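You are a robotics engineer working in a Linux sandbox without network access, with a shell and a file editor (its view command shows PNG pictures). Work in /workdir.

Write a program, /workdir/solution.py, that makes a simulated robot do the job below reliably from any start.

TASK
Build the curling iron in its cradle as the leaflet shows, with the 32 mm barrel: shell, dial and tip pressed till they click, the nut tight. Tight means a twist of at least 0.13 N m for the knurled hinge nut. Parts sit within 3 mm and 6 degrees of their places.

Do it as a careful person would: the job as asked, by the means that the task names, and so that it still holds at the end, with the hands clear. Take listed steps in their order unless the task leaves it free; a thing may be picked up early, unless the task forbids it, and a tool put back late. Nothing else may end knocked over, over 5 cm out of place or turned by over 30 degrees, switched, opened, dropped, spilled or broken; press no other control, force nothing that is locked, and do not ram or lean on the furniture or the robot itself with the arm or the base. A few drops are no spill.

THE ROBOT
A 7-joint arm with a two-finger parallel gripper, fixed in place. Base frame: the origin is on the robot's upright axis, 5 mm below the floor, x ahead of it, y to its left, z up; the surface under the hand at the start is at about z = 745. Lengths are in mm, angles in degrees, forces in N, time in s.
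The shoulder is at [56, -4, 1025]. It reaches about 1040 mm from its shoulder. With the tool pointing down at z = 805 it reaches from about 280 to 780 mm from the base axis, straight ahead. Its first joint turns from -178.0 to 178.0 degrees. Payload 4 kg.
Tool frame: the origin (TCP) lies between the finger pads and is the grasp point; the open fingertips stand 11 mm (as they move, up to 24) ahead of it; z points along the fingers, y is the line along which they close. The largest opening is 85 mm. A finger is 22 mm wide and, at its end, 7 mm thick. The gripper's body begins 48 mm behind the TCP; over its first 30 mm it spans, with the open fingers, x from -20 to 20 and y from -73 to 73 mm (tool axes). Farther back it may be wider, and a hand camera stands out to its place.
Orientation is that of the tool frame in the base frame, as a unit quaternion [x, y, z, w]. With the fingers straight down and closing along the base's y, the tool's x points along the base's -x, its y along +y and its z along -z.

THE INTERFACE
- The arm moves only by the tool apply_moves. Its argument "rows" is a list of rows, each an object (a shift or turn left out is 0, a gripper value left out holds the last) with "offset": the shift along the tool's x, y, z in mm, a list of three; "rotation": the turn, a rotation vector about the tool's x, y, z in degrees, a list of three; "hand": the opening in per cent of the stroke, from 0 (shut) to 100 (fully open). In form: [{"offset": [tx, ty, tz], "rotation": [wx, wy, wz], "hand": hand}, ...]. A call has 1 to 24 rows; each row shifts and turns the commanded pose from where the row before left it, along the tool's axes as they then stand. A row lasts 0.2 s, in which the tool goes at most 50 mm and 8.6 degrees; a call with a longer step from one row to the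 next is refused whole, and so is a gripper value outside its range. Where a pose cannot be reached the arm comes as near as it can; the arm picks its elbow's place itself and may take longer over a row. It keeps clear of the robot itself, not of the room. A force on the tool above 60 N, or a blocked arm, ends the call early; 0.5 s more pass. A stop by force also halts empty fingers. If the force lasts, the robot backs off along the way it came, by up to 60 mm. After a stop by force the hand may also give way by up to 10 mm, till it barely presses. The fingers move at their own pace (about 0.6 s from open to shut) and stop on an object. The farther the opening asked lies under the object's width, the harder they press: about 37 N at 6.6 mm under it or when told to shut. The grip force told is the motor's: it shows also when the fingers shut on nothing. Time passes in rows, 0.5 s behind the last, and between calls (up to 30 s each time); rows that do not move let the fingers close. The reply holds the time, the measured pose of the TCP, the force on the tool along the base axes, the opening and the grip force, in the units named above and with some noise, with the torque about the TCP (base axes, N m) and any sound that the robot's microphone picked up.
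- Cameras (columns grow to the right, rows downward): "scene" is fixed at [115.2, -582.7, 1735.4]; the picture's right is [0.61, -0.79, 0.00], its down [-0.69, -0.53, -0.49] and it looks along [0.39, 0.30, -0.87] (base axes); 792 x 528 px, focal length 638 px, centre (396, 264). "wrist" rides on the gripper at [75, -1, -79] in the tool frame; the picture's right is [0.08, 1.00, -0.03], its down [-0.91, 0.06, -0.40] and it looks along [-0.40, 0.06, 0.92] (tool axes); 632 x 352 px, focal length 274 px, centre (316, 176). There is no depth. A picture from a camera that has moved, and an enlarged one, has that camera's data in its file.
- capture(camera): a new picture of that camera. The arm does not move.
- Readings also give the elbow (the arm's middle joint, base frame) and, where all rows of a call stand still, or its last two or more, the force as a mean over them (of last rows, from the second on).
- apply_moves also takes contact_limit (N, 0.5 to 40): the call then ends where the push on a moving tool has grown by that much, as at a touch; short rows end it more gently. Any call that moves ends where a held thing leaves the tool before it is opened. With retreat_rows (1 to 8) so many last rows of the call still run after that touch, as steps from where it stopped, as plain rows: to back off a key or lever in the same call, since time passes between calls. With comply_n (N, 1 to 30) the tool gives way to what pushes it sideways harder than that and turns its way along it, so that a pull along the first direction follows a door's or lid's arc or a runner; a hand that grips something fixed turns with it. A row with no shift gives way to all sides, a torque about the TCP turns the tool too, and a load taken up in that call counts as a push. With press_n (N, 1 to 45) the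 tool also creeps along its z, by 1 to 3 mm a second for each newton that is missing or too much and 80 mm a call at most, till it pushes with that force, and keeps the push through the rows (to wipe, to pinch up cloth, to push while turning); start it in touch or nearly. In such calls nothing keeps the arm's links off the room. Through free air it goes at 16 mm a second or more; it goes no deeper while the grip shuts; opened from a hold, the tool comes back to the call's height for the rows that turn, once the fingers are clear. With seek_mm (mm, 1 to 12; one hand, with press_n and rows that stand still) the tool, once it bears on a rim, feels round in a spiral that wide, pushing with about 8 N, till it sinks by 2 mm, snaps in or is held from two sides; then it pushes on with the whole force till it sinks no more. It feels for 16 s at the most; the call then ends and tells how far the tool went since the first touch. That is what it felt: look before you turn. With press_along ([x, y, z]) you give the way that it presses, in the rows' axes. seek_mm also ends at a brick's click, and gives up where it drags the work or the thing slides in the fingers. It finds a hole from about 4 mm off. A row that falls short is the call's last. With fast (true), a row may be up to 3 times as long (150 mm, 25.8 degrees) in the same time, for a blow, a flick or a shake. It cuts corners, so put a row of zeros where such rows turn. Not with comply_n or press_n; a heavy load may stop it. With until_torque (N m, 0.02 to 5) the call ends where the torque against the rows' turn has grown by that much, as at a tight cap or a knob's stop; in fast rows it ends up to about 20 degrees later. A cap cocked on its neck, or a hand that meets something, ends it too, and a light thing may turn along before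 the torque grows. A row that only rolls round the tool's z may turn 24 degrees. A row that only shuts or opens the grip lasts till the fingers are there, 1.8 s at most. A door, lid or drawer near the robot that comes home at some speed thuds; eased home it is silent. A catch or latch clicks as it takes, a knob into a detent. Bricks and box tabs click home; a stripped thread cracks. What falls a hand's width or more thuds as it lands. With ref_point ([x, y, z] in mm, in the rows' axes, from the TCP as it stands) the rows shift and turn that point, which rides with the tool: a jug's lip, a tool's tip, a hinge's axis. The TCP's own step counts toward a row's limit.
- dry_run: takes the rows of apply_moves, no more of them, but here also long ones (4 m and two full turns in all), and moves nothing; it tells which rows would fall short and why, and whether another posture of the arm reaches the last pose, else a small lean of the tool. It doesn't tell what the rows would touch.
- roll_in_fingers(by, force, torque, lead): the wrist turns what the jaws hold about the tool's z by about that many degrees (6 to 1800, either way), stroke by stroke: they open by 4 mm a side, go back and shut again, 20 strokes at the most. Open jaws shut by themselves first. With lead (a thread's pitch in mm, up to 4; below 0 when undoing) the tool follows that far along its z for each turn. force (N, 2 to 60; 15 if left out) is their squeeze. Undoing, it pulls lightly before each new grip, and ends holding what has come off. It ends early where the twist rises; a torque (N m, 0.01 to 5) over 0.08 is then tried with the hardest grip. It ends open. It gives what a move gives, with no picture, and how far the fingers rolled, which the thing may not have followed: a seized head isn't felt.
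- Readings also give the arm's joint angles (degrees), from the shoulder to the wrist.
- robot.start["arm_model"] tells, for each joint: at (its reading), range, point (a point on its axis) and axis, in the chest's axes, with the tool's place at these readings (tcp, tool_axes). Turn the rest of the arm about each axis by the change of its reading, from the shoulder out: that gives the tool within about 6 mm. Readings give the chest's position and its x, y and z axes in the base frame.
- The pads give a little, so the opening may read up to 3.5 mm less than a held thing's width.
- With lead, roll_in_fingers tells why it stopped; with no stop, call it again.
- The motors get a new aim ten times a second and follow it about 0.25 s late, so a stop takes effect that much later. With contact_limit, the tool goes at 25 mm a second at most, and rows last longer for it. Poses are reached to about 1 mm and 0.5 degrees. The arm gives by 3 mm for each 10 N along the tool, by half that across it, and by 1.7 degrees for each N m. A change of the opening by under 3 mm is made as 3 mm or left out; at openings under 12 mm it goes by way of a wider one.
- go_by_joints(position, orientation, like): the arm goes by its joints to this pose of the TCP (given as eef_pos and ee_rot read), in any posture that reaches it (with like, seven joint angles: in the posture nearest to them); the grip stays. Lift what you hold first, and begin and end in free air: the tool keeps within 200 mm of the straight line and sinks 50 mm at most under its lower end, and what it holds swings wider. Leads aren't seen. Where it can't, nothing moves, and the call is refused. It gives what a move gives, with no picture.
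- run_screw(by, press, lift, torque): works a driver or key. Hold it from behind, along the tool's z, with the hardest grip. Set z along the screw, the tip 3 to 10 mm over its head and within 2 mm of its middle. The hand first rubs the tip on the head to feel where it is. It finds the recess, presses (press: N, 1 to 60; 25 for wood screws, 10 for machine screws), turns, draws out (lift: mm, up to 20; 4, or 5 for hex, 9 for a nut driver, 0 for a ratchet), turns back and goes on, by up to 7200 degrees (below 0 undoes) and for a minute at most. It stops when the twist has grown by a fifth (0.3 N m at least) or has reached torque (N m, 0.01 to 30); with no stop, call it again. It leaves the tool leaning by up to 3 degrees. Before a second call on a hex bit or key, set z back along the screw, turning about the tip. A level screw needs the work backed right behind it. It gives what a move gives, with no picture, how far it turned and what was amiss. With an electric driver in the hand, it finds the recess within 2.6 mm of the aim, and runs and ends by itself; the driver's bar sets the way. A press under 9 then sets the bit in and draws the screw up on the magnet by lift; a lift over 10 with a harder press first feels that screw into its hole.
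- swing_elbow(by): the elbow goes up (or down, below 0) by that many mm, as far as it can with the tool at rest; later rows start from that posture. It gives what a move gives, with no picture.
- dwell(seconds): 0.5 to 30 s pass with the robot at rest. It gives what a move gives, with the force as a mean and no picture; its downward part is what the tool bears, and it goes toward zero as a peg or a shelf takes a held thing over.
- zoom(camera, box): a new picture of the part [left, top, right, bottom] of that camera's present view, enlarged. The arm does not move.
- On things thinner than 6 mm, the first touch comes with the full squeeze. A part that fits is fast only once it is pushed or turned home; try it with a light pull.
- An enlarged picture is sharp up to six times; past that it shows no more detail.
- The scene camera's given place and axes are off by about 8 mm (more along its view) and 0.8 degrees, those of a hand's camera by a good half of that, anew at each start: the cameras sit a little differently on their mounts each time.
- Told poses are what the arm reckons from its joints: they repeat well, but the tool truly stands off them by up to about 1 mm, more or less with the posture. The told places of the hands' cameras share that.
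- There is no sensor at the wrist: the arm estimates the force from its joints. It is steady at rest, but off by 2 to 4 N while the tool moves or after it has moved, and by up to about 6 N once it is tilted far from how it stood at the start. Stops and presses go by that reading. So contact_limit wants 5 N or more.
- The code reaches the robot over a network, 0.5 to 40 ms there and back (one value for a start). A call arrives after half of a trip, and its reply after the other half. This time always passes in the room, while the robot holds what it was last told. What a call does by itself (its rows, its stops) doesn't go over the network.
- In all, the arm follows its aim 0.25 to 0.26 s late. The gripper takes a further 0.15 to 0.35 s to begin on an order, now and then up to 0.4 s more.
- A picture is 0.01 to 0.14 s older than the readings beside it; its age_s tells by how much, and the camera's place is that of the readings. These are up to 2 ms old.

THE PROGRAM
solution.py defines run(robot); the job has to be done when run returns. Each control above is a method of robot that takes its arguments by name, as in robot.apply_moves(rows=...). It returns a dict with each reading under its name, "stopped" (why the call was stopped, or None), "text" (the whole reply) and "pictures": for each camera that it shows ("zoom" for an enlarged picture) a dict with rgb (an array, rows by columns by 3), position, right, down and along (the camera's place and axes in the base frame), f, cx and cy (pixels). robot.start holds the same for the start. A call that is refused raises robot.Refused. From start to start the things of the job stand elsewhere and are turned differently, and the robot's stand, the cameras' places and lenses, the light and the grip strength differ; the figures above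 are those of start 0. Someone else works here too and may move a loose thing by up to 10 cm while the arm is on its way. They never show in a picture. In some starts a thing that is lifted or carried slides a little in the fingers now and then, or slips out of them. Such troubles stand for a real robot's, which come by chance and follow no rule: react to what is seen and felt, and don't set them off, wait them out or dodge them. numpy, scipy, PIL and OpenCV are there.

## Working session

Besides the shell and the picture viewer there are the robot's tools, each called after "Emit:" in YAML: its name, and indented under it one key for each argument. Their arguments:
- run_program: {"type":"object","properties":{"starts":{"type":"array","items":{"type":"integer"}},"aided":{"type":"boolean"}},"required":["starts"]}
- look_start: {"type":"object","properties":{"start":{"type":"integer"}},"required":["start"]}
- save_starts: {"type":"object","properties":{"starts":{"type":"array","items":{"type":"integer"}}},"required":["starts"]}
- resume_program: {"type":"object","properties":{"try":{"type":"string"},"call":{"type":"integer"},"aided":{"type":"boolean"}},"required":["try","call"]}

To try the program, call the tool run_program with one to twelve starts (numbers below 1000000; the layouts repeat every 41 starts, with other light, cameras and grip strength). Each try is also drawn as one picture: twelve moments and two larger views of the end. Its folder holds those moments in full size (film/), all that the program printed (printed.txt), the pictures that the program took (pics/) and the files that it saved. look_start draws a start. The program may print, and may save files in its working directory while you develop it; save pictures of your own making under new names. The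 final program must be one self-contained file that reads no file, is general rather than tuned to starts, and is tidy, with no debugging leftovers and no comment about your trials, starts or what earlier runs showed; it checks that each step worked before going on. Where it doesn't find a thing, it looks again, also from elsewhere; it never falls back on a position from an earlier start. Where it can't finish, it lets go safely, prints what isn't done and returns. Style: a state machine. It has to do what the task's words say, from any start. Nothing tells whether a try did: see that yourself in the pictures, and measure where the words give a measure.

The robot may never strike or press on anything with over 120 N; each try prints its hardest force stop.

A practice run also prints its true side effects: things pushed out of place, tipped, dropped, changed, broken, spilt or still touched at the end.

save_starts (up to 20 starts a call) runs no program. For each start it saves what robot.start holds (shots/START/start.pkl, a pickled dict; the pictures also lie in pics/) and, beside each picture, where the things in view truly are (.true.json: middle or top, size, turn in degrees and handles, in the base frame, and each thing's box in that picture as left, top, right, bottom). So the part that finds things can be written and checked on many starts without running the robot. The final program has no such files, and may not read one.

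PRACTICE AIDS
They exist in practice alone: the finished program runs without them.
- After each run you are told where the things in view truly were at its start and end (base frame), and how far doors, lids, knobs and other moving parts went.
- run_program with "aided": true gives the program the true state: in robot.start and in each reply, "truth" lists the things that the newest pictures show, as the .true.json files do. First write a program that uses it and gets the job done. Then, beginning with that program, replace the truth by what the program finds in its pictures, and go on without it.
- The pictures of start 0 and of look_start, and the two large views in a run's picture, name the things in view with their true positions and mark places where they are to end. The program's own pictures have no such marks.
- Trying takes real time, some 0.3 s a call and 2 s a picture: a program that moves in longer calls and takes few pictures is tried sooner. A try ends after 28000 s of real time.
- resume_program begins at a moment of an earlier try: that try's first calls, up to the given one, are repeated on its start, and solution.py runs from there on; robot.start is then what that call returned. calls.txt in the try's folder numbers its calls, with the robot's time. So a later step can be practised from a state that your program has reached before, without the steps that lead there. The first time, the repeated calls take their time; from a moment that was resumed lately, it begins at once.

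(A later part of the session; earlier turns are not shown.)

View /workdir/runs/115_start476/film.png

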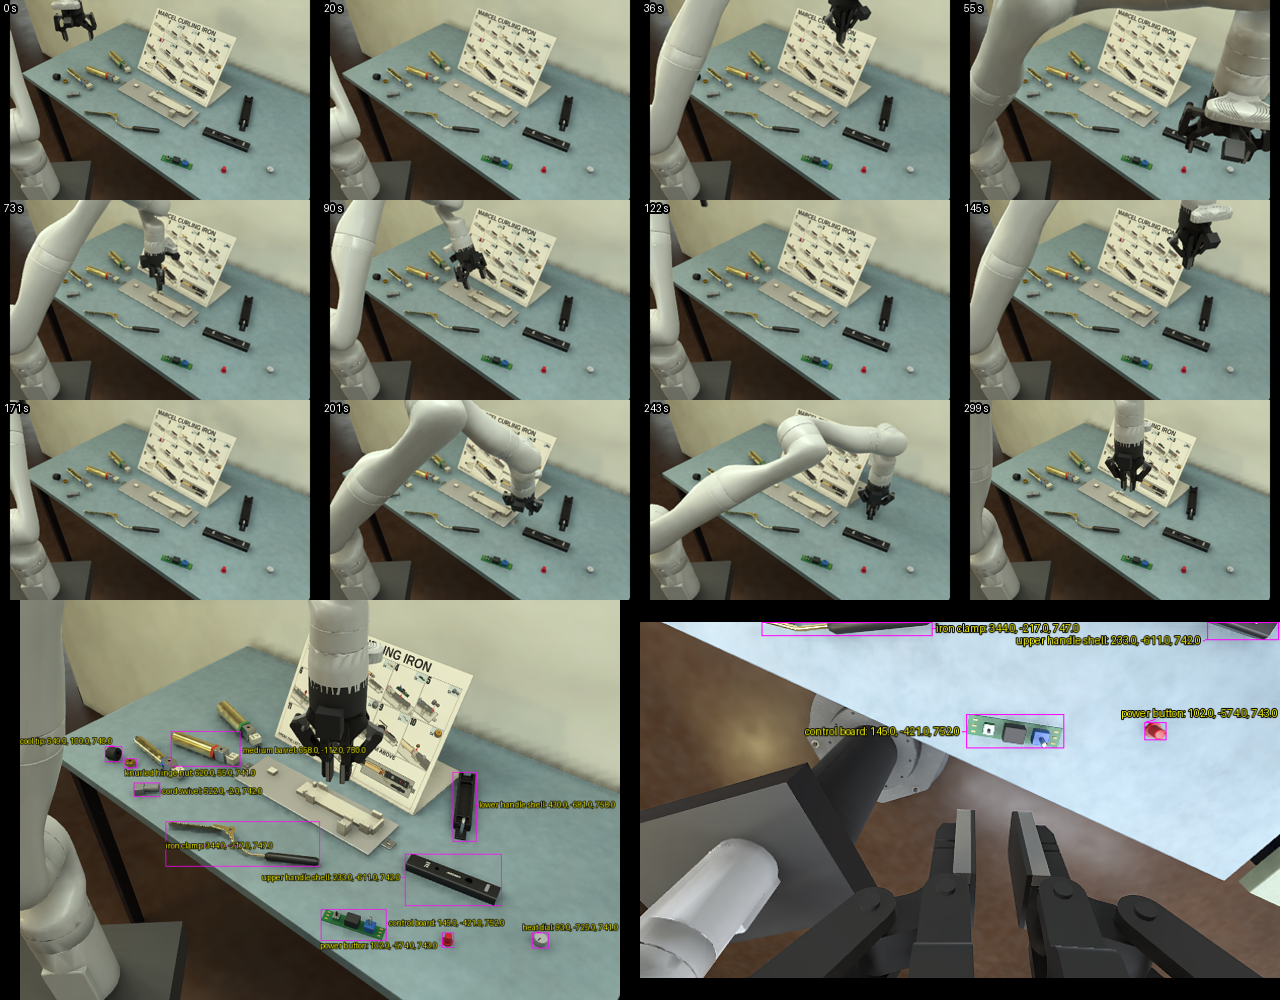

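View /workdir/runs/115_start479/film.png

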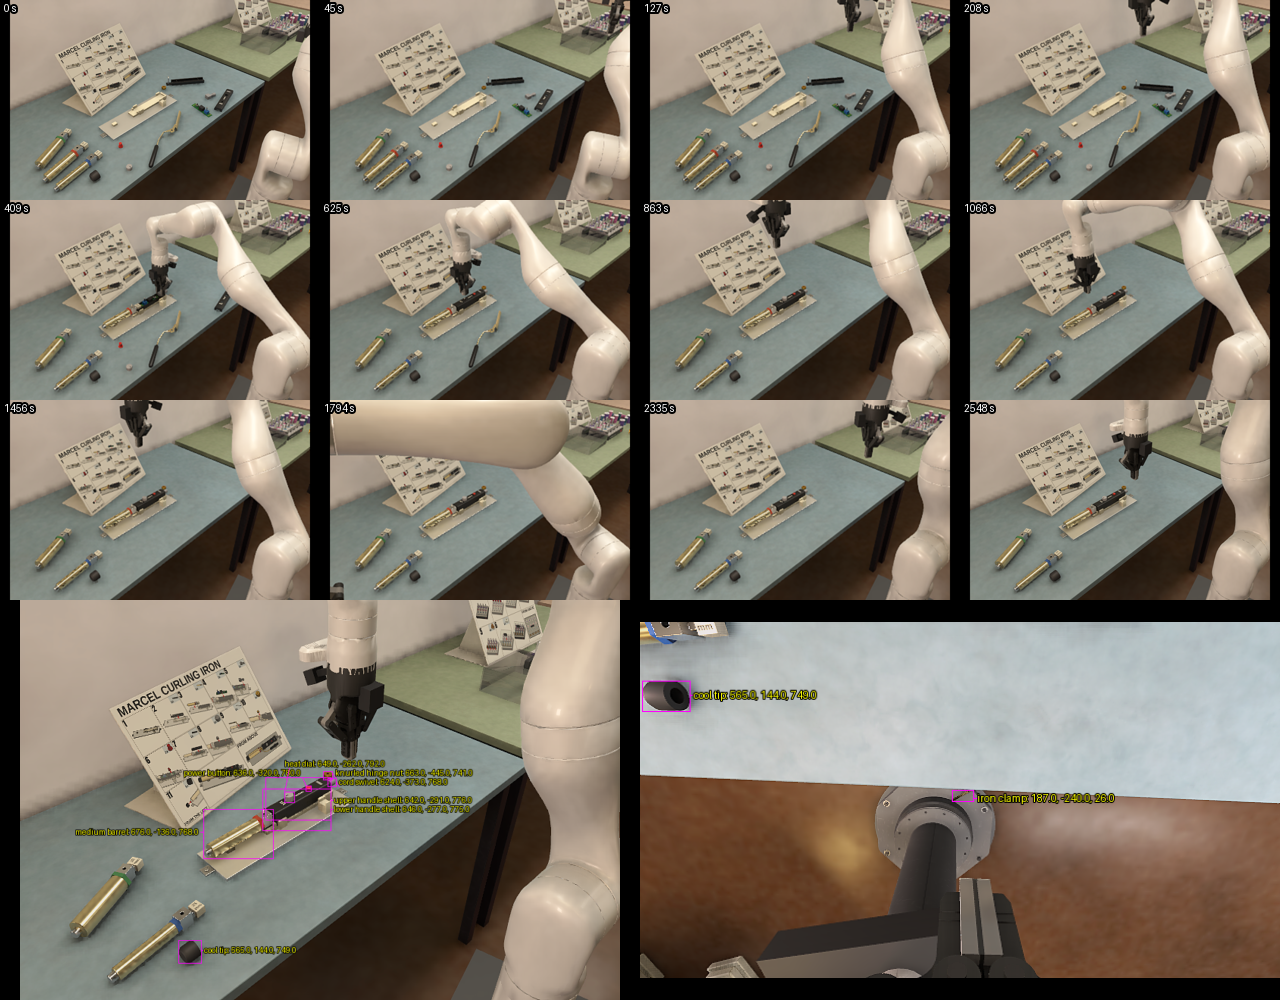

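```bash
cd /workdir && cat src/plan.py && cat src/arm.py
```

```text
# ---------------------------------------------------------------- planning

# A grasp, in the part's frame: the tool's pose, the fingers' gap on the part and before it, whether the part can be
# put in with it, how far the closing fingers may turn it, what is to point up when it is put back on the table, and
# the end on which it is stood first, if it is turned end over end.
Grasp = namedtuple('Grasp', 'tool width opening final askew lands foot', defaults=(False, 0, Z, 0))


def backed(T, distance):
    """A tool pose drawn back along the fingers."""
    return T @ flat(z=-distance)


def tool_at(grip, yaw, pitch, roll, opening):
    """The tool's pose with the pads at the grip's point and no corner of a fingertip below it."""
    T = down((*grip.point[:2], 0), yaw, pitch, roll) @ flat(z=10 - fingertips(grip.width))
    corners = list(product((-11, 11), (-opening / 2 - 7, opening / 2 + 7), [fingertips(grip.width)]))
    return raised(T, grip.point[2] - apply(T, corners)[:, 2].min())


@lru_cache(None)
def grasps_of(part):
    """All ways to take a part, with their cost, the best first."""
    options = []
    for rank, grip in enumerate([*part.grips, *part.handles]):
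        leans = product((0, 10, 20, 30, 40, 50, -10, -20), (0, -6, 6, -20, 20))
        for (turn, yaw), (pitch, roll), spare in product(enumerate(grip.yaws), leans, (14, 8)):
            askew = 0 if grip.yaws is ANY else (yaw + 45) % 90 - 45
            opening = min(85, round(grip.width + spare + 1.1 * abs(askew)))
            final = rank < len(part.grips) and not pitch and not roll
            cost = (4 * rank + .2 * turn + (14 - spare) + 60 * (not final)
                    + max(pitch, -2 * pitch) + roll ** 2 / 2 + abs(askew))
            options.append((cost, Grasp(tool_at(grip, yaw, pitch, roll, opening), grip.width, opening, final, askew)))
    return sorted(options, key=lambda option: option[0])


def overturning_grasps():
    """Ways to take the upper shell that lies on its back: by one end, with the hand leaning out over it."""
    (length, width, height), options = np.ptp(UPPER.shape.hull, axis=0), []
    opening = round(width + 10)
    for end, lean in product((1, -1), (50, 43)):
        grip = Grip((end * (length / 2 - 15), 0, 2), width, ())
        tool = pose(height * Z, rot(180 * X)) @ tool_at(grip, 90 + 90 * end, lean, 0, opening)
        options.append((50 - lean, Grasp(tool, width, opening, lands=rot(4 * end * Y) @ Z, foot=-end * length / 2)))
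    return options


def landing(held, grasp):
    """The tool's poses that put a held part down, in the frame in which it is let go.

    One that is turned end over end is stood on its foot, a little past upright, and pivots in the pads as it is laid.
    """
    if not grasp.foot:
        return [inv(held)]
    pads = pose(apply(inv(held), (fingertips(grasp.width) - 8) * Z))
    lift = np.r_[0, 0, 0, np.sign(grasp.foot) * Y]
    return [moved(moved(inv(held), pads, 110 * t * lift), flat(grasp.foot), 71 * (1 - t) * lift)
            for t in np.linspace(0, 1, 24)]


@lru_cache(None)
def turning_grasps(part, up):
    """Ways to take a part that lies with this direction up, so that it can be put down nearer to upright.

    The hand leans to one side as it takes the part and to the other as it lets go, with its fingertips just
    clear of the table both times. The last resort is not to turn the part, only to bring it to a better place.
    """
    up, hull, options = unit(up), part.shape.hull, []
    aims = [Z] if up[2] > -.9 else [T[2, :3] for T in part.tumbled if 80 < tilt(T) < 120]
    axes = [unit(np.cross(up, aim)) for aim in aims]
    if abs(up @ part.axis) > .9:
        axes = [rot(yaw * up) @ across(up)[0] for yaw in range(0, 360, 30)]
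    swings, spares = [(*swing, 0, 0) for swing in part.swings], (8,) if part.waist else (14, 6)
    if part is UPPER and up[2] < -.9:       # it would not stay on its side
        swings, options = [], overturning_grasps()
    if part.waist:
        swings += product([0], [0], [0], (0, 28, -28, 45, -45))
    else:
        swings += product((0, 25, -25), [0], (0, 90), (0, 7, -7))
    for (rank, (lean, turn, yaw, aside)), axis, side, spare in product(enumerate(swings), axes, (1, -1), spares):
        axis = rot(yaw * up) @ axis
        back, lands = rot(lean * axis) @ up, rot(turn * axis) @ up
        closing = side * (unit(np.cross(X, back)) if part.waist else axis)
        R = np.c_[np.cross(back, closing), closing, -back]
        middle = aside * R[:, 0] + (part.waist or (hull.min(0) + hull.max(0)) / 2)
        span = ((part.shape.section(middle) if part.waist else hull) - middle) @ closing
        if not len(span):
            continue
        width = np.ptp(span)
        middle, opening = middle + closing * (span.min() + width / 2), round(width + spare)
        corners = np.array(list(product((-11, 11), (-opening / 2 - 7, opening / 2 + 7), [0]))) @ R.T + middle
        ways = np.array([up, lands])
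        room = (corners @ ways.T).min(0) - (hull @ ways.T).min(0) - (2, .5)
        if part.waist or not turn:
            shift = back * min(17, *room / (ways @ back))
        else:
            shift = np.linalg.pinv(ways) @ room
        grasp = Grasp(backed(pose(middle - shift, R), fingertips(width)), width, opening, lands=lands)
        blind = not part.waist and R[:, 0] @ up > 0     # the camera would not see which end of it is the top
        if width > 8 or shift @ back > 2:       # the fingertips have to get past the middle of a wire
            options.append((2 * rank + 9 * blind + (width * bool(part.waist) if turn else 100), grasp))
    return sorted(options, key=lambda option: option[0])


def between(a, A, b, B):
    """How far two shapes at their poses are apart, at least."""
    return min(a.distance(apply(inv(A) @ B, b.cloud)).min(), b.distance(apply(inv(B) @ A, a.cloud)).min())


class Bench:
    """Where the things stand, and where there is room between them."""

    def __init__(self, kinematics):
        self.kinematics = kinematics
        self.table = 740.
        self.at = {COLUMN: pose(kinematics.column + self.table * Z)}
        self.outline = None

    def others(self, *skip):
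        return [(thing.shape, T) for thing, T in self.at.items() if thing not in skip]

    def room(self, shape, T, *skip):
        """How far a shape at this pose is from the nearest thing, at least."""
        room = 60.
        mine = apply(T, shape.hull)
        for thing, K in self.at.items():
            local, hull = apply(inv(K), mine), thing.shape.hull
            apart = np.maximum(local.min(0) - hull.max(0), hull.min(0) - local.max(0)).max()
            if thing not in skip and apart - thing.margin < room:
                room = min(room, between(shape, T, thing.shape, K) - thing.margin)
        return room

    def room_round(self, thing, T):
        """How far a thing at this pose is from the others that it might lie on."""
        return self.room(thing.shape, T, thing, LEAFLET)

    def off_lane(self, thing, T):
        """How far a thing at this pose is from the lane, beyond the cradle's end, in which the tip is put on."""
        seat = self.at[CRADLE] @ pose(np.sum([LOWER.seat, BARREL.seat, TIP.seat], 0))
        grasp = grasps_of(TIP)[0][1]
        load = (TIP.shape, np.eye(4)), (hand_shape(grasp.opening - 6), grasp.tool)
        return min(between(thing.shape, T, shape, seat @ flat(x) @ K) for shape, K in load for x in (0, -TIP.entry))

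    def spans_cradle(self, thing):
        """Whether a thing reaches over the strip of the cradle on which the iron is built."""
        local = apply(inv(self.at[CRADLE]) @ self.at[thing], thing.shape.cloud)
        return (abs(local[:, :2] - (15, 0)) < (185, 25)).all(1).any()

    def reaches(self, *poses, barely=False):
        """Whether the arm gets to all these poses, with ease or barely, and with its forearm clear of the leaflet."""
        for T in poses:
            joints = self.kinematics.joints(T)
            if joints is None or self.kinematics.spare(joints) < -3 * barely:
                return False
            points = self.kinematics.forward(joints)[1]
            forearm = np.linspace(points[3], points[5], 8)
            if LEAFLET in self.at:
                if LEAFLET.shape.distance(apply(inv(self.at[LEAFLET]), forearm)).min() < 75 - 10 * barely:
                    return False
        return True

    def grasp(self, part, T, limit=np.inf, drawback=lambda grasp: 0):
        """The best way to take a part at this pose, or None. The drawback adds to the cost of each."""
        best, elsewhere = None, self.at.get(part)
        self.at[part] = T
        options = grasps_of(part) if tilt(T) < 50 else []
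        if tilt(T) > 20:
            options = sorted(options + turning_grasps(part, tuple(T[2, :3].round(2))), key=lambda option: option[0])
        for cost, grasp in options:
            if cost >= limit:
                break
            G, hand = T @ grasp.tool, hand_shape(grasp.opening)
            radius, _, _, spin, _, _ = self.kinematics.polar(G)
            if not 235 < radius < 735 or abs(spin) > 165 or apply(G, hand.hull)[:, 2].min() < self.table + 1:
                continue
            way = [backed(G, distance) for distance in (0, 15, 35, 60, 90)]
            room = min(self.room(hand, S) for S in way)
            cost += 8 * max(0, 6 - room)
            if -7.5 < room < 1.5:       # at a pinch, the hand may pass closer by the leaflet
                room = min(room + 7, *(self.room(hand, S, LEAFLET) for S in way))
            cost += 200 * max(0, 1.5 - room) + drawback(grasp)
            if (room > -.5 and cost < limit and self.room(hand, raised(G, 80), part) > 3
                    and self.reaches(G, backed(G, 90), raised(G, 90))):
                best, limit = grasp, cost
        self.at.pop(part) if elsewhere is None else self.at.update({part: elsewhere})
        return best

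    def free_place(self, part, held, tool, grasp):
        """A pose on the table, near by, where the held part can be put down and then taken in a better way."""
        now, k = tool @ held, self.kinematics
        upright = grasp.lands[2] > .5
        put = part.resting(now[:3, :3], grasp.lands)
        rest = part.resting(put[:3, :3], Z) if upright else put
        options, way = [], landing(held, grasp)
        for radius, azimuth, turn in product(range(330, 680, 30), range(-110, 70, 4), range(-150, 151, 30)):
            yaw = azimuth - heading(now[:3, 3] - k.column) + turn
            place = flat(*(k.column + radius * rot(azimuth * Z)[:, 0])[:2], self.table, yaw)
            options.append((norm((place @ put - now)[:2, 3]) + abs(turn), place))
        options.sort(key=lambda option: option[0])
        for (room, anyhow), (_, place) in product(((30, False), (12, False), (12, True)), options):
            T, first, last = place @ put, place @ put @ way[0], place @ put @ way[-1]
            if (self.room(part.shape, T) > room and inland(self.outline, apply(T, part.shape.hull)) > room + 15
                    and all(self.room(hand_shape(grasp.opening), G) > room / 2 for G in (first, last))
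                    and self.reaches(first, raised(first, 90), last, backed(last, 60))
                    and (anyhow or not k.stretches_wrist(k.arc(tool, first), tool))
                    and self.grasp(part, place @ rest, limit=15 if upright else 60)):
                return T
        raise Trouble('no free place on the table')

    def route(self, A, B, load):
        """A way from A to B, as low as is safe, in two legs: up and across, and down.

        The load lists (shape, pose in the tool frame).
        """
        k = self.kinematics
        points = np.vstack([apply(T, shape.hull) for shape, T in load])

        def over(T, height):
            return raised(T, max(0, self.table + height - apply(T, points)[:, 2].min()))

        def beside(T, radius, swing, lean):
            own, azimuth, height, spin, *leans = k.polar(T)
            return k.from_polar([radius or own, azimuth + swing, height, spin, *np.multiply(leans, lean)])

        def room(S):
            return min(apply(S, points)[:, 2].min() - self.table, *(self.room(shape, S @ T) for shape, T in load))

        leans = (1, 0) if min(tilt(A), tilt(B)) < 155 else (1,)
        detours = product((False, True), (0, -15, 15), (40, 60, 85, 130, 200, 300), (None, 500, 420, 340), leans)
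        for anyhow, swing, height, radius, lean in detours:
            stops = [over(A, height), over(B, height)]
            ends = [(max(room(S), 4) - 3, S[:3, 3]) for S in stops]
            if radius or not lean:
                stops[1:1] = [over(beside(T, radius, swing, lean), height) for T in stops]
            across = [T for P, Q in zip(stops, stops[1:]) for T in k.arc(P, Q)]
            clear = (room(S) > min(14, *(least + .05 * norm(S[:3, 3] - end) for least, end in ends))
                     for S in [stops[0], *across])
            if self.reaches(*stops, barely=True) and all(clear) and (anyhow or not k.stretches_wrist(across, A, B)):
                return k.arc(A, stops[0]) + across, k.arc(stops[-1], B)
        raise Trouble('no free way')


# ---------------------------------------------------------------- the arm

class Trouble(Exception):
    """A step didn't go as it should."""


class Kinematics:
    """The arm's joints, to tell beforehand which poses it reaches with its elbow up."""

    def __init__(self, start):
        model = start['arm_model']
        chest = pose(start['chest position'], np.array(start['chest axes']).T)
        self.at, self.range = np.array(model['at']), np.array(model['range'])
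        self.points = apply(chest, model['point'])
        self.axes = np.array(model['axis']) @ chest[:3, :3].T
        self.axes /= norm(self.axes)[:, None]
        self.tool = chest @ pose(model['tcp'], Rotation.from_matrix(np.array(model['tool_axes']).T).as_matrix())
        self.column = self.points[0] * (1, 1, 0)
        self.wrist = (self.tool[:3, 3] - self.points[5]) @ self.tool[:3, 2]

    def forward(self, joints):
        T, points, axes = np.eye(4), [], []
        for point, axis, turn in zip(self.points, self.axes, joints - self.at):
            points.append(apply(T, point))
            axes.append(T[:3, :3] @ axis)
            R = rot(axis * turn)
            T = T @ pose(point - R @ point, R)
        return T @ self.tool, np.array(points), np.array(axes)

    def joints(self, T):
        """Joint angles for this pose, or None."""
        _, azimuth, _, spin, _, _ = self.polar(T)
        q, ease = np.array([azimuth, 35, 0, 70, 0, 75, spin]), np.array([1, 1, .2, 1, 1, 1, 1])
        for _ in range(40):
            F, points, axes = self.forward(q)
            error = np.r_[T[:3, 3] - F[:3, 3], 5 * rotvec(T[:3, :3] @ F[:3, :3].T)]
            if norm(error) < .2:
                return q
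            J = np.vstack([np.cross(axes, F[:3, 3] - points).T, 286 * axes.T])
            step = ease * (J.T @ np.linalg.solve((J * ease) @ J.T + 25 * np.eye(6), error))
            q = q + np.degrees(step) * min(1, .4 / abs(step).max())
        return None

    def spare(self, joints):
        """By how much these angles are within the range that is comfortable to work in."""
        left = np.minimum(joints - self.range[:, 0], self.range[:, 1] - joints)
        return min(left.min() - 4, (left[6] - 20) / 4, (joints[3] - 22) / 3)

    def stretches_wrist(self, path, *ends):
        """Whether a leaning hand comes so near to in line with the forearm on this path, nearer than at these ends,
        that the wrist may flip over.
        """
        def least_bend(poses):
            postures = (self.joints(T) for T in poses if tilt(T) < 169)
            return min((joints[5] for joints in postures if joints is not None), default=90)

        return least_bend(path) < min(15, least_bend(ends) - 2)

    def polar(self, T):
        """A pose as the wrist's radius and azimuth, the TCP's height, and the hand's spin and two leans."""
        wrist = T[:3, 3] - self.wrist * T[:3, 2] - self.column
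        R = rot(-heading(wrist) * Z) @ T[:3, :3] @ rot(180 * X)
        lean = tipping(Z, R[:, 2])
        return np.array([norm(wrist[:2]), heading(wrist), T[2, 3], heading(rot(-lean) @ R[:, 0]), *lean[:2]])

    def from_polar(self, c):
        radius, azimuth, height, spin, *lean = c
        R = rot(azimuth * Z) @ rot((*lean, 0)) @ rot(spin * Z) @ rot(180 * X)
        position = self.column + radius * rot(azimuth * Z)[:, 0] + self.wrist * R[:, 2]
        return pose((*position[:2], height), R)

    def arc(self, A, B):
        """Poses from A to B, a row apart, round the robot's column and within the last joint's range."""
        a, b = self.polar(A), self.polar(B)
        radius, azimuth, height, spin, *lean = b - a
        way = norm([radius, np.radians(azimuth) * (max(a[0], b[0]) + 100), height]) + 5 * norm(lean)
        turn = abs(azimuth + spin) + norm(lean)
        n = max(1, int(np.ceil(way / 44)), int(np.ceil(turn / 8)))
        return [self.from_polar(a + (b - a) * (i + 1) / n) for i in range(n)]


class Arm:
    """The robot's controls in the base frame. `aim` is the pose that the arm was last told."""

    def __init__(self, robot):
        self.robot, self.heard = robot, ''
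        self._read(robot.start)
        self.aim = self.pose
        self.kinematics = Kinematics(robot.start)
        picture = robot.start['pictures']['wrist']
        self.lens = dict(picture, rgb=np.zeros_like(picture['rgb']))
        self.mount, self.camera_fix = inv(self.pose) @ camera_of(picture), np.eye(4)

    def _read(self, reply):
        self.reply, self.at_rest = reply, False
        self.pose = pose(reply['eef_pos'], Rotation.from_quat(reply['ee_rot']).as_matrix())

    def call(self, name, **arguments):
        reply = getattr(self.robot, name)(**arguments)
        if name not in ('capture', 'zoom'):
            self._read(reply)
            self.heard += reply['text']
        return reply

    def rest(self):
        if not self.at_rest:
            self.call('dwell', seconds=.6)
            self.at_rest = True

    @property
    def gap(self):
        return self.reply['finger_gap']

    def follow(self, poses, **options):
        """Pass through these poses, a row each. Tells whether the arm came to the end without a touch."""
        for i in range(0, len(poses), 24):
            path = [self.aim, *poses[i:i + 24]]
            steps = [change(A, B) for A, B in zip(path, path[1:])]
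            rows = [{'offset': d[:3].tolist(), 'rotation': d[3:].tolist()} for d in steps]
            reply = self.call('apply_moves', rows=rows, **options)
            if 'as much as was asked' in (reply['stopped'] or ''):
                self.aim = self._stopped_at(path)
                return False
            if reply['stopped'] or 'out of reach' in reply['text']:
                self.aim = self.pose
                raise Trouble(reply['stopped'] or 'out of reach')
            self.aim = path[-1]
        off = change(self.aim, self.pose)
        if 'contact_limit' not in options:
            self.aim = moved(self.aim, self.aim, off * (.5 if norm(off[:3]) < 1.2 else .9))
        return True

    def _stopped_at(self, path):
        """Where a stop leaves the aim: on a straight path, as far along it as the tool got."""
        start, way = path[0][:3, 3], path[-1][:3, 3] - path[0][:3, 3]
        if norm(change(path[0], path[-1])[3:]) > 1 or norm(way) < .1:
            return self.pose
        return pose(start + way * ((self.pose[:3, 3] - start) @ way) / (way @ way), path[-1][:3, :3])

    def line(self, T, step=44, **options):
        return self.follow(straight(self.aim, T, step), **options)

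    def settle(self, T, way):
        """Go to a pose, and take up what the readings show it to be off across the way."""
        for tolerance in (.25, .3, .35, .4, .5):
            self.line(T)
            if norm(np.cross(way, (T - self.pose)[:3, 3])) < tolerance:
                break

    def push(self, direction, force):
        """Push till the force is reached, and ease off there."""
        return not self.line(pose(direction * (12 + .6 * force)) @ self.aim, step=1.6, contact_limit=force)

    def climb(self, height):
        """Go straight up. With a joint at its end a row falls a little short and ends the call, so ask again."""
        for _ in range(9):
            try:
                return self.line(raised(self.aim, height - self.aim[2, 3]))
            except Trouble:
                if self.reply['stopped']:
                    raise
        return False

    @property
    def contorted(self):
        """Whether a joint is at its end, or the wrist has flipped over, as it may where it is nearly stretched."""
        return 'out of reach' in self.reply['text'] or self.reply['joint angles'][5] < 0

    def raise_elbow(self):
        if abs(self.reply['joint angles'][2]) > 28:
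            self.call('swing_elbow', by=300)

    def jump(self, T):
        """Go to a pose by the joints, into the posture with the elbow up."""
        self.call('go_by_joints', position=T[:3, 3].tolist(), like=self.kinematics.joints(T).tolist(),
                  orientation=Rotation.from_matrix(T[:3, :3]).as_quat().tolist())
        self.aim = T

    def open(self, gap):
        self.call('apply_moves', rows=[{'hand': min(100, gap / .85)}])

    def shut(self):
        self.open(0)

    def view(self, T):
        """The empty picture that the hand's camera would have at this pose of the tool."""
        camera = T @ self.mount
        axes = dict(zip(('right', 'down', 'along', 'position'), camera[:3].T))
        return Shot(dict(self.lens, **axes), self.camera_fix, [(hand_shape(round(self.gap)), T)])

    def shot(self, box=None):
        """A picture of the hand's camera, whole or of a box in it. Its data tell the tool's pose best."""
        self.rest()
        if box is None:
            picture = self.call('capture', camera='wrist')['pictures']['wrist']
        else:
            picture = self.call('zoom', camera='wrist', box=[int(b) for b in box])['pictures']['zoom']
        self.pose = camera_of(picture) @ inv(self.mount)
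        return Shot(picture, self.camera_fix, [(hand_shape(round(self.gap)), self.pose)])

    def shots(self, points, margin=6, most=3):
        """Enlarged pictures that together show these points, as far as they are in view."""
        view = self.view(self.pose)
        points = np.vstack([points + margin * k * axis for axis in (X, Y) for k in (-1, 1)])
        uv = view.project(points)
        uv = uv[(uv > -20).all(1) & (uv < view.size + 20).all(1)]
        if not len(uv):
            return []
        uv = np.clip(uv, 0, view.size)
        long_side = np.argmax(np.ptp(uv, axis=0) / view.size)
        count = int(np.clip(np.ceil(2.6 * np.ptp(uv[:, long_side]) / view.size[long_side]), 1, most))
        cuts = np.linspace(uv[:, long_side].min(), uv[:, long_side].max(), count + 1)
        shots = []
        for lo, hi in zip(cuts, cuts[1:]):
            part = uv[(uv[:, long_side] > lo - 8) & (uv[:, long_side] < hi + 8)]
            if len(part):
                size = view.size * np.clip((np.ptp(part, axis=0) / view.size).max(), .2, 1)
                corner = np.clip((part.min(0) + part.max(0) - size) / 2, 0, view.size - size)
                shots.append(self.shot([*corner, *(corner + size)]))
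        return shots
```

```bash
cd /workdir && sed -n 1,480p src/job.py
```

```text
# ---------------------------------------------------------------- the job

NUT_TORQUE = .26    # N m; twice what counts as tight, since the arm only estimates it
PATIENCE = 10       # setbacks with one part before the job is given up


class Job:
    """A state machine: each state is a method that returns the next state, or raises Trouble."""

    def __init__(self, robot):
        self.arm = Arm(robot)
        self.bench = Bench(self.arm.kinematics)
        self.todo = list(STEPS)
        self.overview = []      # the newest shots of the whole table
        self.side = 1           # which way round the camera looked for them
        self.grasp = None       # how the part is, or is to be, taken
        self.held = None        # the pose of the held part in the tool frame
        self.goal = None        # the tool's pose at which the part is gripped, or is in its seat
        self.last_seen = self.arm.pose      # where to begin looking for a part that is gone
        self.failed = []        # grasps that went wrong
        self.missed = []        # poses at which the part wasn't, on a closer look
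        self.setbacks = 0
        self.faults = set()     # parts that were put in, but are not as they should be

    @property
    def part(self):
        return self.todo[0]

    @property
    def early(self):
        """Whether the part is taken before its turn, only to put it aside."""
        return self.part in self.todo[1:]

    @property
    def work(self):
        """The cradle, and all that is built in it so far."""
        return [CRADLE, *(part for part in STEPS if part not in self.todo)]

    def next_part(self):
        self.todo.pop(0)
        self.setbacks, self.missed = 0, []

    def forget_part(self):
        self.last_seen = self.bench.at.pop(self.part)
        self.missed.append(self.last_seen)

    def run(self):
        state = self.find_cradle
        while state:
            try:
                state = state()
            except Exception as trouble:    # also a refused call; nothing may leave a part hanging in the fingers
                print(f'{state.__name__}: {trouble}')
                self.setbacks += 1
                state = None if state == self.finish else self.recover if self.setbacks < PATIENCE + 3 else self.finish
        undone = ', '.join(part.name for part in STEPS if part in (*self.faults, *self.todo))
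        print(f'Not done: {undone}.' if undone else 'The curling iron is built.')

    # ------------------------------------------------------------ moving and looking

    def load(self):
        """What rides with the tool, as (shape, pose in the tool frame)."""
        hand = [(hand_shape(round(self.arm.gap)), np.eye(4))]
        return hand if self.held is None else hand + [(self.part.shape, self.held)]

    def travel(self, T):
        """Go to a pose over all that is in the way; gently, if something is held."""
        arm = self.arm
        if arm.contorted and self.held is None:
            self.unwind()
        for path in self.bench.route(arm.aim, T, self.load()):
            if self.held is not None:
                path = [S for A, B in zip([arm.aim, *path], path) for S in straight(A, B, 22, 8)]
            if norm(change(arm.aim, path[-1])) > 1:
                arm.follow(path)
        arm.raise_elbow()

    def unwind(self):
        """Go high up, and there into the usual posture."""
        arm, k, height = self.arm, self.arm.kinematics, self.bench.table + 350
        arm.climb(height)
        arm.jump(k.from_polar((470, k.polar(arm.aim)[1], height, -30, 0, 0)))

    def behind(self, shots, thing):
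        """These shots, with all that may hide the thing in them."""
        hand, *held = [(shape, self.arm.pose @ T) for shape, T in self.load()]
        for shot in shots:
            shot.hiders = [hand] + (held if thing in self.bench.at else []) + self.bench.others(thing, COLUMN)
        return shots

    def close_ups(self, thing, T, margin=6, piece=None):
        return self.behind(self.arm.shots(apply(T, (piece or thing.shape).cloud), margin), thing)

    def overlook(self, radius, azimuth):
        """A picture from high above, with the camera looking sideways."""
        self.travel(self.arm.kinematics.from_polar((radius, azimuth, self.bench.table + 380, 90 * self.side, 0, 0)))
        return self.arm.shot()

    def survey(self):
        """Pictures of the whole table, from the other side each time."""
        self.side = -self.side
        self.arm.shut()
        self.overview = [self.overlook(560, azimuth + 8 * self.side) for azimuth in range(65, -101, -15)]

    def chart(self, shots, corner=(-180, -1020), size=(1224, 1728)):
        for shot in shots:
            shot.cam = shot.told @ self.arm.camera_fix
            shot.hiders[1:] = [(LEAFLET.shape, self.bench.at[LEAFLET])] if LEAFLET in self.bench.at else []
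        return Chart(shots, self.bench.table, self.bench.outline, corner, size)

    def chart_cradle(self, shots, height=0):
        plate = apply(self.bench.at[CRADLE], CRADLE.shape.hull[4:8])
        return Chart(shots, plate[0, 2] + height, np.float32(plate[:, :2]), plate.mean(0)[:2] - 210, (420, 420))

    def spot(self, *things):
        """Find large things in the pictures of the whole table."""
        bench = self.bench
        bench.at.pop(LEAFLET, None)
        chart = self.chart(self.overview, (100, -900), (900, 1260))
        for thing in things:
            found = chart.candidates(thing, bench.others(thing))[:4]
            shares = [fit_alone(chart.view_of(thing, T), thing.shape, T).share + .1 * (T is found[0]) for T in found]
            if max(shares, default=0) < .55:
                raise Trouble(f'the {thing.name} is not in sight')
            bench.at[thing] = found[np.argmax(shares)]

    def doubt(self, thing, T, outline):
        """What speaks against a thing lying at this pose. One that seems tumbled may be a piece of something else."""
        bench = self.bench
        alone = {*PLAINEST_FIRST} <= {thing, *bench.at} and bench.room(thing.shape, T, thing) > 5
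        room = bench.room_round(thing, T)
        return .15 * sum([tilt(T) > 20 and not alone, inland(outline, [thing.middle(T)[:, 3]]) < 0,
                          room < -3, room < -7, *(norm((T - K)[:3, 3]) < 6 for K in self.missed)])

    def locate(self, thing, chart, face=np.eye(4)):
        """Look at the likeliest places of a thing in enlarged pictures, and give the best fit."""
        best, taken = Fit(None, 0, 0, None), self.bench.others(thing)
        for T in chart.candidates(thing, taken, face)[:3]:
            view = chart.view_of(thing, T)
            if best.share < thing.sure and view.shows(apply(T, thing.shape.cloud)).any():
                self.travel(view.hiders[0][1])
                shots = self.close_ups(thing, T, 35 if len(thing.flips) > 1 else 15)
                fit = match(shots, thing, thing.variants(T))
                if fit.share > .55 and self.bench.room_round(thing, fit.pose) < -3:
                    fit = or_leaning(fit, shots, thing, raised(fit.pose, 8))
                share = fit.share - self.doubt(thing, fit.pose, chart.outline)
                if share > best.share and not covered(thing, fit.pose, taken):
                    best = fit._replace(share=share)
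        return best

    def track_down(self, thing, chart):
        """The best fit of a thing that may lie on any face, on the table or on the plate of the cradle."""
        best = Fit(None, 0, 0, None)
        for ground, face in product((chart, self.chart_cradle(chart.shots)), (np.eye(4), *thing.tumbled)):
            if best.share < thing.sure:
                best = max(best, self.locate(thing, ground, face), key=lambda fit: fit.share)
        return best

    def note(self, thing, fit):
        """Take a fit for the thing's place if it is good enough to be worth a closer look."""
        if fit.share > thing.sure - .22:
            self.bench.at[thing] = fit.pose

    def sight(self, poses):
        """Measure the part where it was last seen. Tells whether it lies there, in one of these poses."""
        part = self.part
        shots = self.close_ups(part, poses[0], 6 if tilt(poses[0]) < 20 else 12)
        fit = match(shots, part, poses)
        if fit.share < part.sure and self.bench.room_round(part, poses[0]) < 3:
            fit = or_leaning(fit, shots, part, poses[0])
        if fit.share > part.sure:
            self.bench.at[part] = by_pointer(shots[0], fit.pose) if part is DIAL and tilt(fit.pose) < 20 else fit.pose
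        return fit.share > part.sure

    def sight_cradle(self):
        """Measure the cradle from this posture of the arm, and with it all that is built so far."""
        at = self.bench.at
        fit = refine(self.behind([self.arm.shot()], CRADLE), CRADLE.shape, at[CRADLE], (.7, .7, .5, 0, 0, .1))
        shift = fit.pose @ inv(at[CRADLE])
        for thing in self.work:
            at[thing] = shift @ at[thing]

    def sight_host(self):
        """Measure what the held part goes onto."""
        part, T = self.part, self.bench.at[self.part.host]
        shape = part.peg or part.host.shape
        shots = self.close_ups(part.host, T, piece=part.peg)
        fit = refine(shots, shape, search(shots, shape, T, part.play), part.play)
        if fit.share > .7:
            self.bench.at[part.host] = fit.pose

    def sight_held(self):
        """Measure the part in the fingers. Tells how far it has slid there, as six numbers in the tool frame."""
        part = self.part
        shots, tool = self.close_ups(part, self.arm.pose @ self.held), self.arm.pose
        for shot in shots:
            shot.cam = shots[-1].cam
        T, pads, (roll, pitch), spin = tool @ self.held, tool @ flat(z=18), part.sag, .2 * (not part.round)
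        fit = refine(shots, part.shape, T, (1, .3, 0, roll, pitch, spin), pads)
        T = search(shots, part.shape, T, (6, 0, 6, 24 * roll, 6, 0), pads)
        loose = refine(shots, part.shape, T, (3, .3, 3, 6 * roll, 3, spin), pads, widths=(2, 1.2, .6, .3))
        slid = np.zeros(6)
        if loose.share > fit.share + .08:
            fit, slid = loose, change(tool @ self.held, loose.pose, pads)
        if fit.share < .5:
            raise Trouble(f'the {part.name} does not lie in the fingers as it should')
        self.held = inv(tool) @ (by_pointer(shots[0], fit.pose) if part is DIAL else fit.pose)
        return slid

    def from_two_sides(self, part, T):
        """The fit of a part that lies on the cradle within a few mm and degrees of this pose."""
        at, local, shots = self.bench.at, inv(self.bench.at[CRADLE]) @ T, []
        outward = np.sign(at[CRADLE][:3, 1] @ (at[CRADLE][:3, 3] - self.arm.kinematics.column))
        middle = apply(local, part.shape.cloud)[:, 0].mean()
        for x, y in ((-50, -62), (50, -12)):
            self.travel(at[CRADLE] @ down((middle + x, y * outward, 130), 90 * outward))
            if not shots:
                self.sight_cradle()
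            shots += self.close_ups(part, T)
        T, turn = at[CRADLE] @ local, 250 / norm(part.shape.hull).max()
        starts = [T, search(shots, part.shape, T, (3, 3, 6, 0, turn, 0))]
        return max((refine(shots, part.shape, T, (3, 3, 3, 1, 3, 2 * (not part.round))) for T in starts),
                   key=lambda fit: fit.share)

    def sight_built(self, part, leeway=1):
        """Measure a part that is put in. Tells whether it is in its place, and whether it lies flush."""
        fit = self.from_two_sides(part, self.seat(part))
        at, seat = self.bench.at, self.seat(part)
        off, d = apply(fit.pose, part.shape.hull) - apply(seat, part.shape.hull), change(seat, fit.pose)
        placed = fit.share > part.sure - .1 and norm(off.mean(0)) < 3.3 * leeway and norm(d[3:]) < 6 * leeway
        flush = placed and off[:, 2].max() < 2 and abs(d[4]) < 3
        at[part] = moved(seat, seat, d * (1, 1, 0, 0, 0, 1)) if placed else fit.pose
        return placed, flush

    def sight_pointer(self):
        """By how much the dial is turned on its shaft."""
        T = self.bench.at[DIAL]
        return change(self.seat(DIAL), by_pointer(self.close_ups(DIAL, T)[0], T))[5]

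    def press_down(self, part, force):
        """Press on a part that is put in, with the shut fingers. A light touch also draws it to its seat's middle."""
        arm = self.arm
        arm.shut()
        above = raised(self.seat(part) @ down(part.top, 180), fingertips(0) + 14)
        self.travel(above)
        arm.line(raised(above, -18), step=1.6, contact_limit=6)
        if force > 6:
            arm.push(-Z, force)
        else:
            arm.line(flat(*1.5 * (self.seat(part) - self.bench.at[part])[:2, 3]) @ arm.aim, step=.5)
        arm.line(raised(above, 30), step=9)

    def prop_boot(self):
        """Wedge the shut fingers under the swivel's boot, lift it, and let it down level."""
        arm, bench = self.arm, self.bench
        for yaw in (0, -15, 15, -30, 30):
            end = self.seat(SWIVEL) @ flat(41, yaw=yaw)
            under = end @ down((-3, 0, -5), 180, 40) @ flat(-11, 0, -fingertips(0))
            beside, above = (moved(under, end, (x, 0, z, 0, 0, 0)) for x, z in ((7, 0), (32, 28)))
            if bench.reaches(under, above, raised(above, 60)) and bench.room(hand_shape(0), beside, SWIVEL) > 0:
                self.travel(above)
                if arm.line(beside, step=6, contact_limit=8):
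                    arm.line(under, step=1.5, contact_limit=6)
                    for T, step in ((raised(arm.aim, 5), 1), (arm.aim, .3), (beside, .3)):
                        arm.line(T, step=step)
                arm.line(above, step=6)
                return

    def make_sit(self, part):
        """Look at a part that is put in, and press it down where it stands proud. Tells whether it is in its place."""
        placed, flush = self.sight_built(part, 1.6 if part is CLAMP else 1)     # the nut is going to level the clamp
        for force in part.forces:
            off = change(self.seat(part), self.bench.at[part])
            if part.top and norm(off[:2]) < 3 and (not flush or part is SWIVEL and off[0] > .4):
                self.press_down(part, force)
                placed, flush = self.sight_built(part)
        return placed

    def seat(self, part):
        return self.bench.at[part.host] @ pose(part.seat)

    def goal_for(self, held):
        """The tool's pose with the part in its seat; button and nut go in with the camera toward the tip."""
        seat = self.seat(self.part)
        if self.part in (BUTTON, NUT):
            seat = seat @ flat(yaw=180 - heading(inv(held)[:, 0]))
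        return seat @ inv(held)

    def drawback(self, grasp):
        """What speaks against a grasp: that it went wrong before, or that the arm can't put the part in with it."""
        cost = 30 * sum(grasp is other for other in self.failed)
        if grasp.final and not self.early:
            goal = self.goal_for(inv(grasp.tool))
            above = raised(goal, 70)
            cost += 60 * (self.bench.room(hand_shape(grasp.opening), above) < 14 or not self.bench.reaches(goal, above))
        return cost

    @property
    def way(self):
        return self.bench.at[self.part.host][:3, :3] @ self.part.way

    def short_of_goal(self, distance):
        return pose(-distance * self.way) @ self.goal

    @property
    def missing(self):
        """How far the held part still is from its seat."""
        return (self.goal - self.arm.pose)[:3, 3] @ self.way

    @property
    def astray(self):
        """How far the tool is to the side of its way to the goal."""
        return (self.arm.pose - self.short_of_goal(self.missing))[:3, 3]

    @property
    def clicked(self):
        return 'snap' in self.arm.heard

    # ------------------------------------------------------------ states

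    def find_cradle(self):
        arm, bench = self.arm, self.bench
        self.unwind()
        self.survey()
        self.spot(CRADLE, LEAFLET)
        T = search(self.overview, CRADLE.shape, bench.at[CRADLE], (8, 8, 12, 0, 0, 1.5))
        bench.at[CRADLE] = refine(self.overview, CRADLE.shape, T, (9, 9, 9, 0, 0, 2), widths=(3, 2, 1)).pose
        return self.calibrate_camera

    def calibrate_camera(self):
        arm, bench = self.arm, self.bench
        middle = apply(bench.at[CRADLE], (30, -25, 130))
        azimuth = heading(middle - arm.kinematics.column)
        arm.open(85)
        shots = []
        for spin, pitch in ((-145, 0), (-90, 22), (-90, -22), (-30, 0), (30, 0), (90, 22), (90, -22), (145, 0)):
            self.travel(down(middle, azimuth + spin, pitch))
            shots.append(arm.shot())
        T, fix, share = calibrate(shots, CRADLE.shape, bench.at[CRADLE], arm.camera_fix)
        if share < .7:
            raise Trouble('the cradle is not where it seemed to be')
        arm.camera_fix, bench.table, bench.at[CRADLE] = fix, T[2, 3], T
        arm.shut()
        return self.take_stock

    def take_stock(self):
        bench = self.bench
        self.spot(LEAFLET)
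        bench.outline = table_outline(self.overview, bench.at[CRADLE])
        chart = self.chart(self.overview)
        for thing in PLAINEST_FIRST:
            self.note(thing, self.locate(thing, chart))
        missing = [thing for thing in PLAINEST_FIRST if thing not in bench.at]
        if missing:
            self.survey()
            chart = self.chart(self.overview)
        for thing in missing:
            self.note(thing, self.track_down(thing, chart))
        self.todo[-1:-1] = [spare for spare in SPARES
                            if spare in bench.at and bench.off_lane(spare, bench.at[spare]) < 2]
        if CLAMP in bench.at and bench.spans_cradle(CLAMP):
            self.todo.insert(0, CLAMP)
        return self.approach

    def look_for_part(self):
        """Look round the place where the part was last, then over the whole table."""
        last = self.last_seen
        radius, azimuth, *_ = self.arm.kinematics.polar(down(last[:3, 3], 0))
        self.arm.shut()
        if self.arm.gap > 3 and self.grasp:     # the part has clung to a pad
            self.held = inv(self.grasp.tool)
            return self.set_down
        shots = [self.overlook(np.clip(radius, 350, 560), azimuth + turn * self.side) for turn in (-10, 5, 20)]
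        fit = self.track_down(self.part, self.chart(shots, last[:2, 3] - 300, (600, 600)))
        if fit.share < self.part.sure:
            self.survey()
            fit = max(fit, self.track_down(self.part, self.chart(self.overview)), key=lambda fit: fit.share)
        self.note(self.part, fit)
        return self.approach if fit.share > self.part.sure else self.look_on_work

    def look_on_work(self):
        """A part that fell onto the work may lie at any height there, and askew."""
        bench, part = self.bench, self.part
        shots, loose = [], bench.others(part, *self.work)
        for x in (-60, 130):
            self.travel(bench.at[CRADLE] @ down((x, -40, 190), 90))
            shots += self.behind([self.arm.shot()], part)
        charts = [self.chart_cradle(shots, height) for height in range(6, 50, 8)]
        poses = [T for chart in charts for T in chart.candidates(part, bench.others(part), count=3)[:1]]
        fits = [fit for T in poses for fit in match_perched(shots, part, T)]
        fits.sort(key=lambda fit: -fit.share ** 3 * fit.count)
        for T in [fit.pose for fit in fits[:2]] + ([self.seat(part)] if part.host else []):
            fit = self.from_two_sides(part, T)
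            if fit.share > part.sure + .05 and fit.count > 60 and not covered(part, fit.pose, loose):
                bench.at[part] = fit.pose
                break
        if part not in bench.at:
            raise Trouble(f'the {part.name} is not in sight')
        return self.approach

    def approach(self):
        arm, bench, part = self.arm, self.bench, self.part
        if part not in bench.at:
            return self.look_for_part
        if self.early and not bench.spans_cradle(part):
            self.next_part()
            return self.approach
        self.grasp = bench.grasp(part, bench.at[part], drawback=self.drawback)
        if not self.grasp:
            self.forget_part()
            raise Trouble(f'the {part.name} cannot be reached')
        arm.open(self.grasp.opening)
        self.goal = bench.at[part] @ self.grasp.tool
        self.travel(backed(self.goal, 90))
        for near in (False, True):
            before = bench.at[part]
            if near:
                arm.line(backed(self.goal, 35), contact_limit=12)
            there = self.sight([before] if near else part.variants(before))
            shift, turn = norm(change(before, bench.at[part]).reshape(2, 3))
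            if not there or turn > 12 or near and shift > (8 if self.grasp.foot else 2.5):
                arm.line(backed(self.goal, 90))
                if there and turn > 12 and self.setbacks < PATIENCE:
                    self.setbacks += .25
                    return self.approach
                self.forget_part()
                raise Trouble(f'the {part.name} is no longer where it was')
            self.goal = bench.at[part] @ self.grasp.tool
        return self.take

    def take(self):
        arm, part, grasp = self.arm, self.part, self.grasp
        arm.settle(backed(self.goal, 30), self.goal[:3, 2])
        free = arm.line(self.goal, contact_limit=10) or norm((self.goal - arm.pose)[:3, 3]) < 2
        if free:
            arm.shut()
        under, over = (3, 2) if grasp.final else (grasp.width / 2, 15)
        if not free or not -under < arm.gap - grasp.width < over:
            self.failed.append(grasp)
            if arm.gap < 2:
                self.forget_part()
            arm.open(grasp.opening)
            arm.line(backed(self.goal, 60))
            raise Trouble(f'the fingers did not get hold of the {part.name}')
        T = moved(self.bench.at.pop(part), pose(apply(self.goal, 12 * Z)), (0, 0, 0, 0, 0, grasp.askew / 2))
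        off = change(arm.pose, self.goal)
        self.held = pose(off[:3] * (1, 0, 1)) @ inv(self.goal) @ T
        if part in SPARES:
            return self.shift_aside
        arm.line(raised(arm.aim, 25), step=13)
        return self.carry if grasp.final and not self.early and self.sits_well(self.sight_held()) else self.set_down

    def sits_well(self, slid):
        """Whether a part that slid so far in the fingers can still be put in."""
        return not slid.any() or self.part is not NUT and norm(slid[:3]) < 4 and norm(slid[3:]) < 6

    def shift_aside(self):
        """Slide a spare barrel out of the tip's lane, by no more than it takes."""
        arm, bench, spare = self.arm, self.bench, self.part
        tool, load = arm.aim, [(spare.shape, self.held), (hand_shape(self.grasp.opening), np.eye(4))]
        for distance, direction in product(range(6, 40, 3), range(0, 360, 15)):
            T = pose(distance * rot(direction * Z)[:, 0]) @ arm.aim
            if (bench.off_lane(spare, T @ self.held) > 6 and bench.reaches(T)
                    and all(bench.room(shape, T @ K) > 3 for shape, K in load)):
                tool = T
                break
        bench.at[spare], self.held = tool @ self.held, None
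        self.next_part()
        try:
            arm.line(raised(tool, 1), step=4, contact_limit=20)
        finally:
            arm.open(self.grasp.opening)
            arm.line(backed(arm.aim, 70), step=20)
        return self.approach

    def set_down(self):
        """Put the part on a free place of the table, to take it afresh."""
        arm, bench, part = self.arm, self.bench, self.part
        T = bench.free_place(part, self.held, arm.aim, self.grasp)
```

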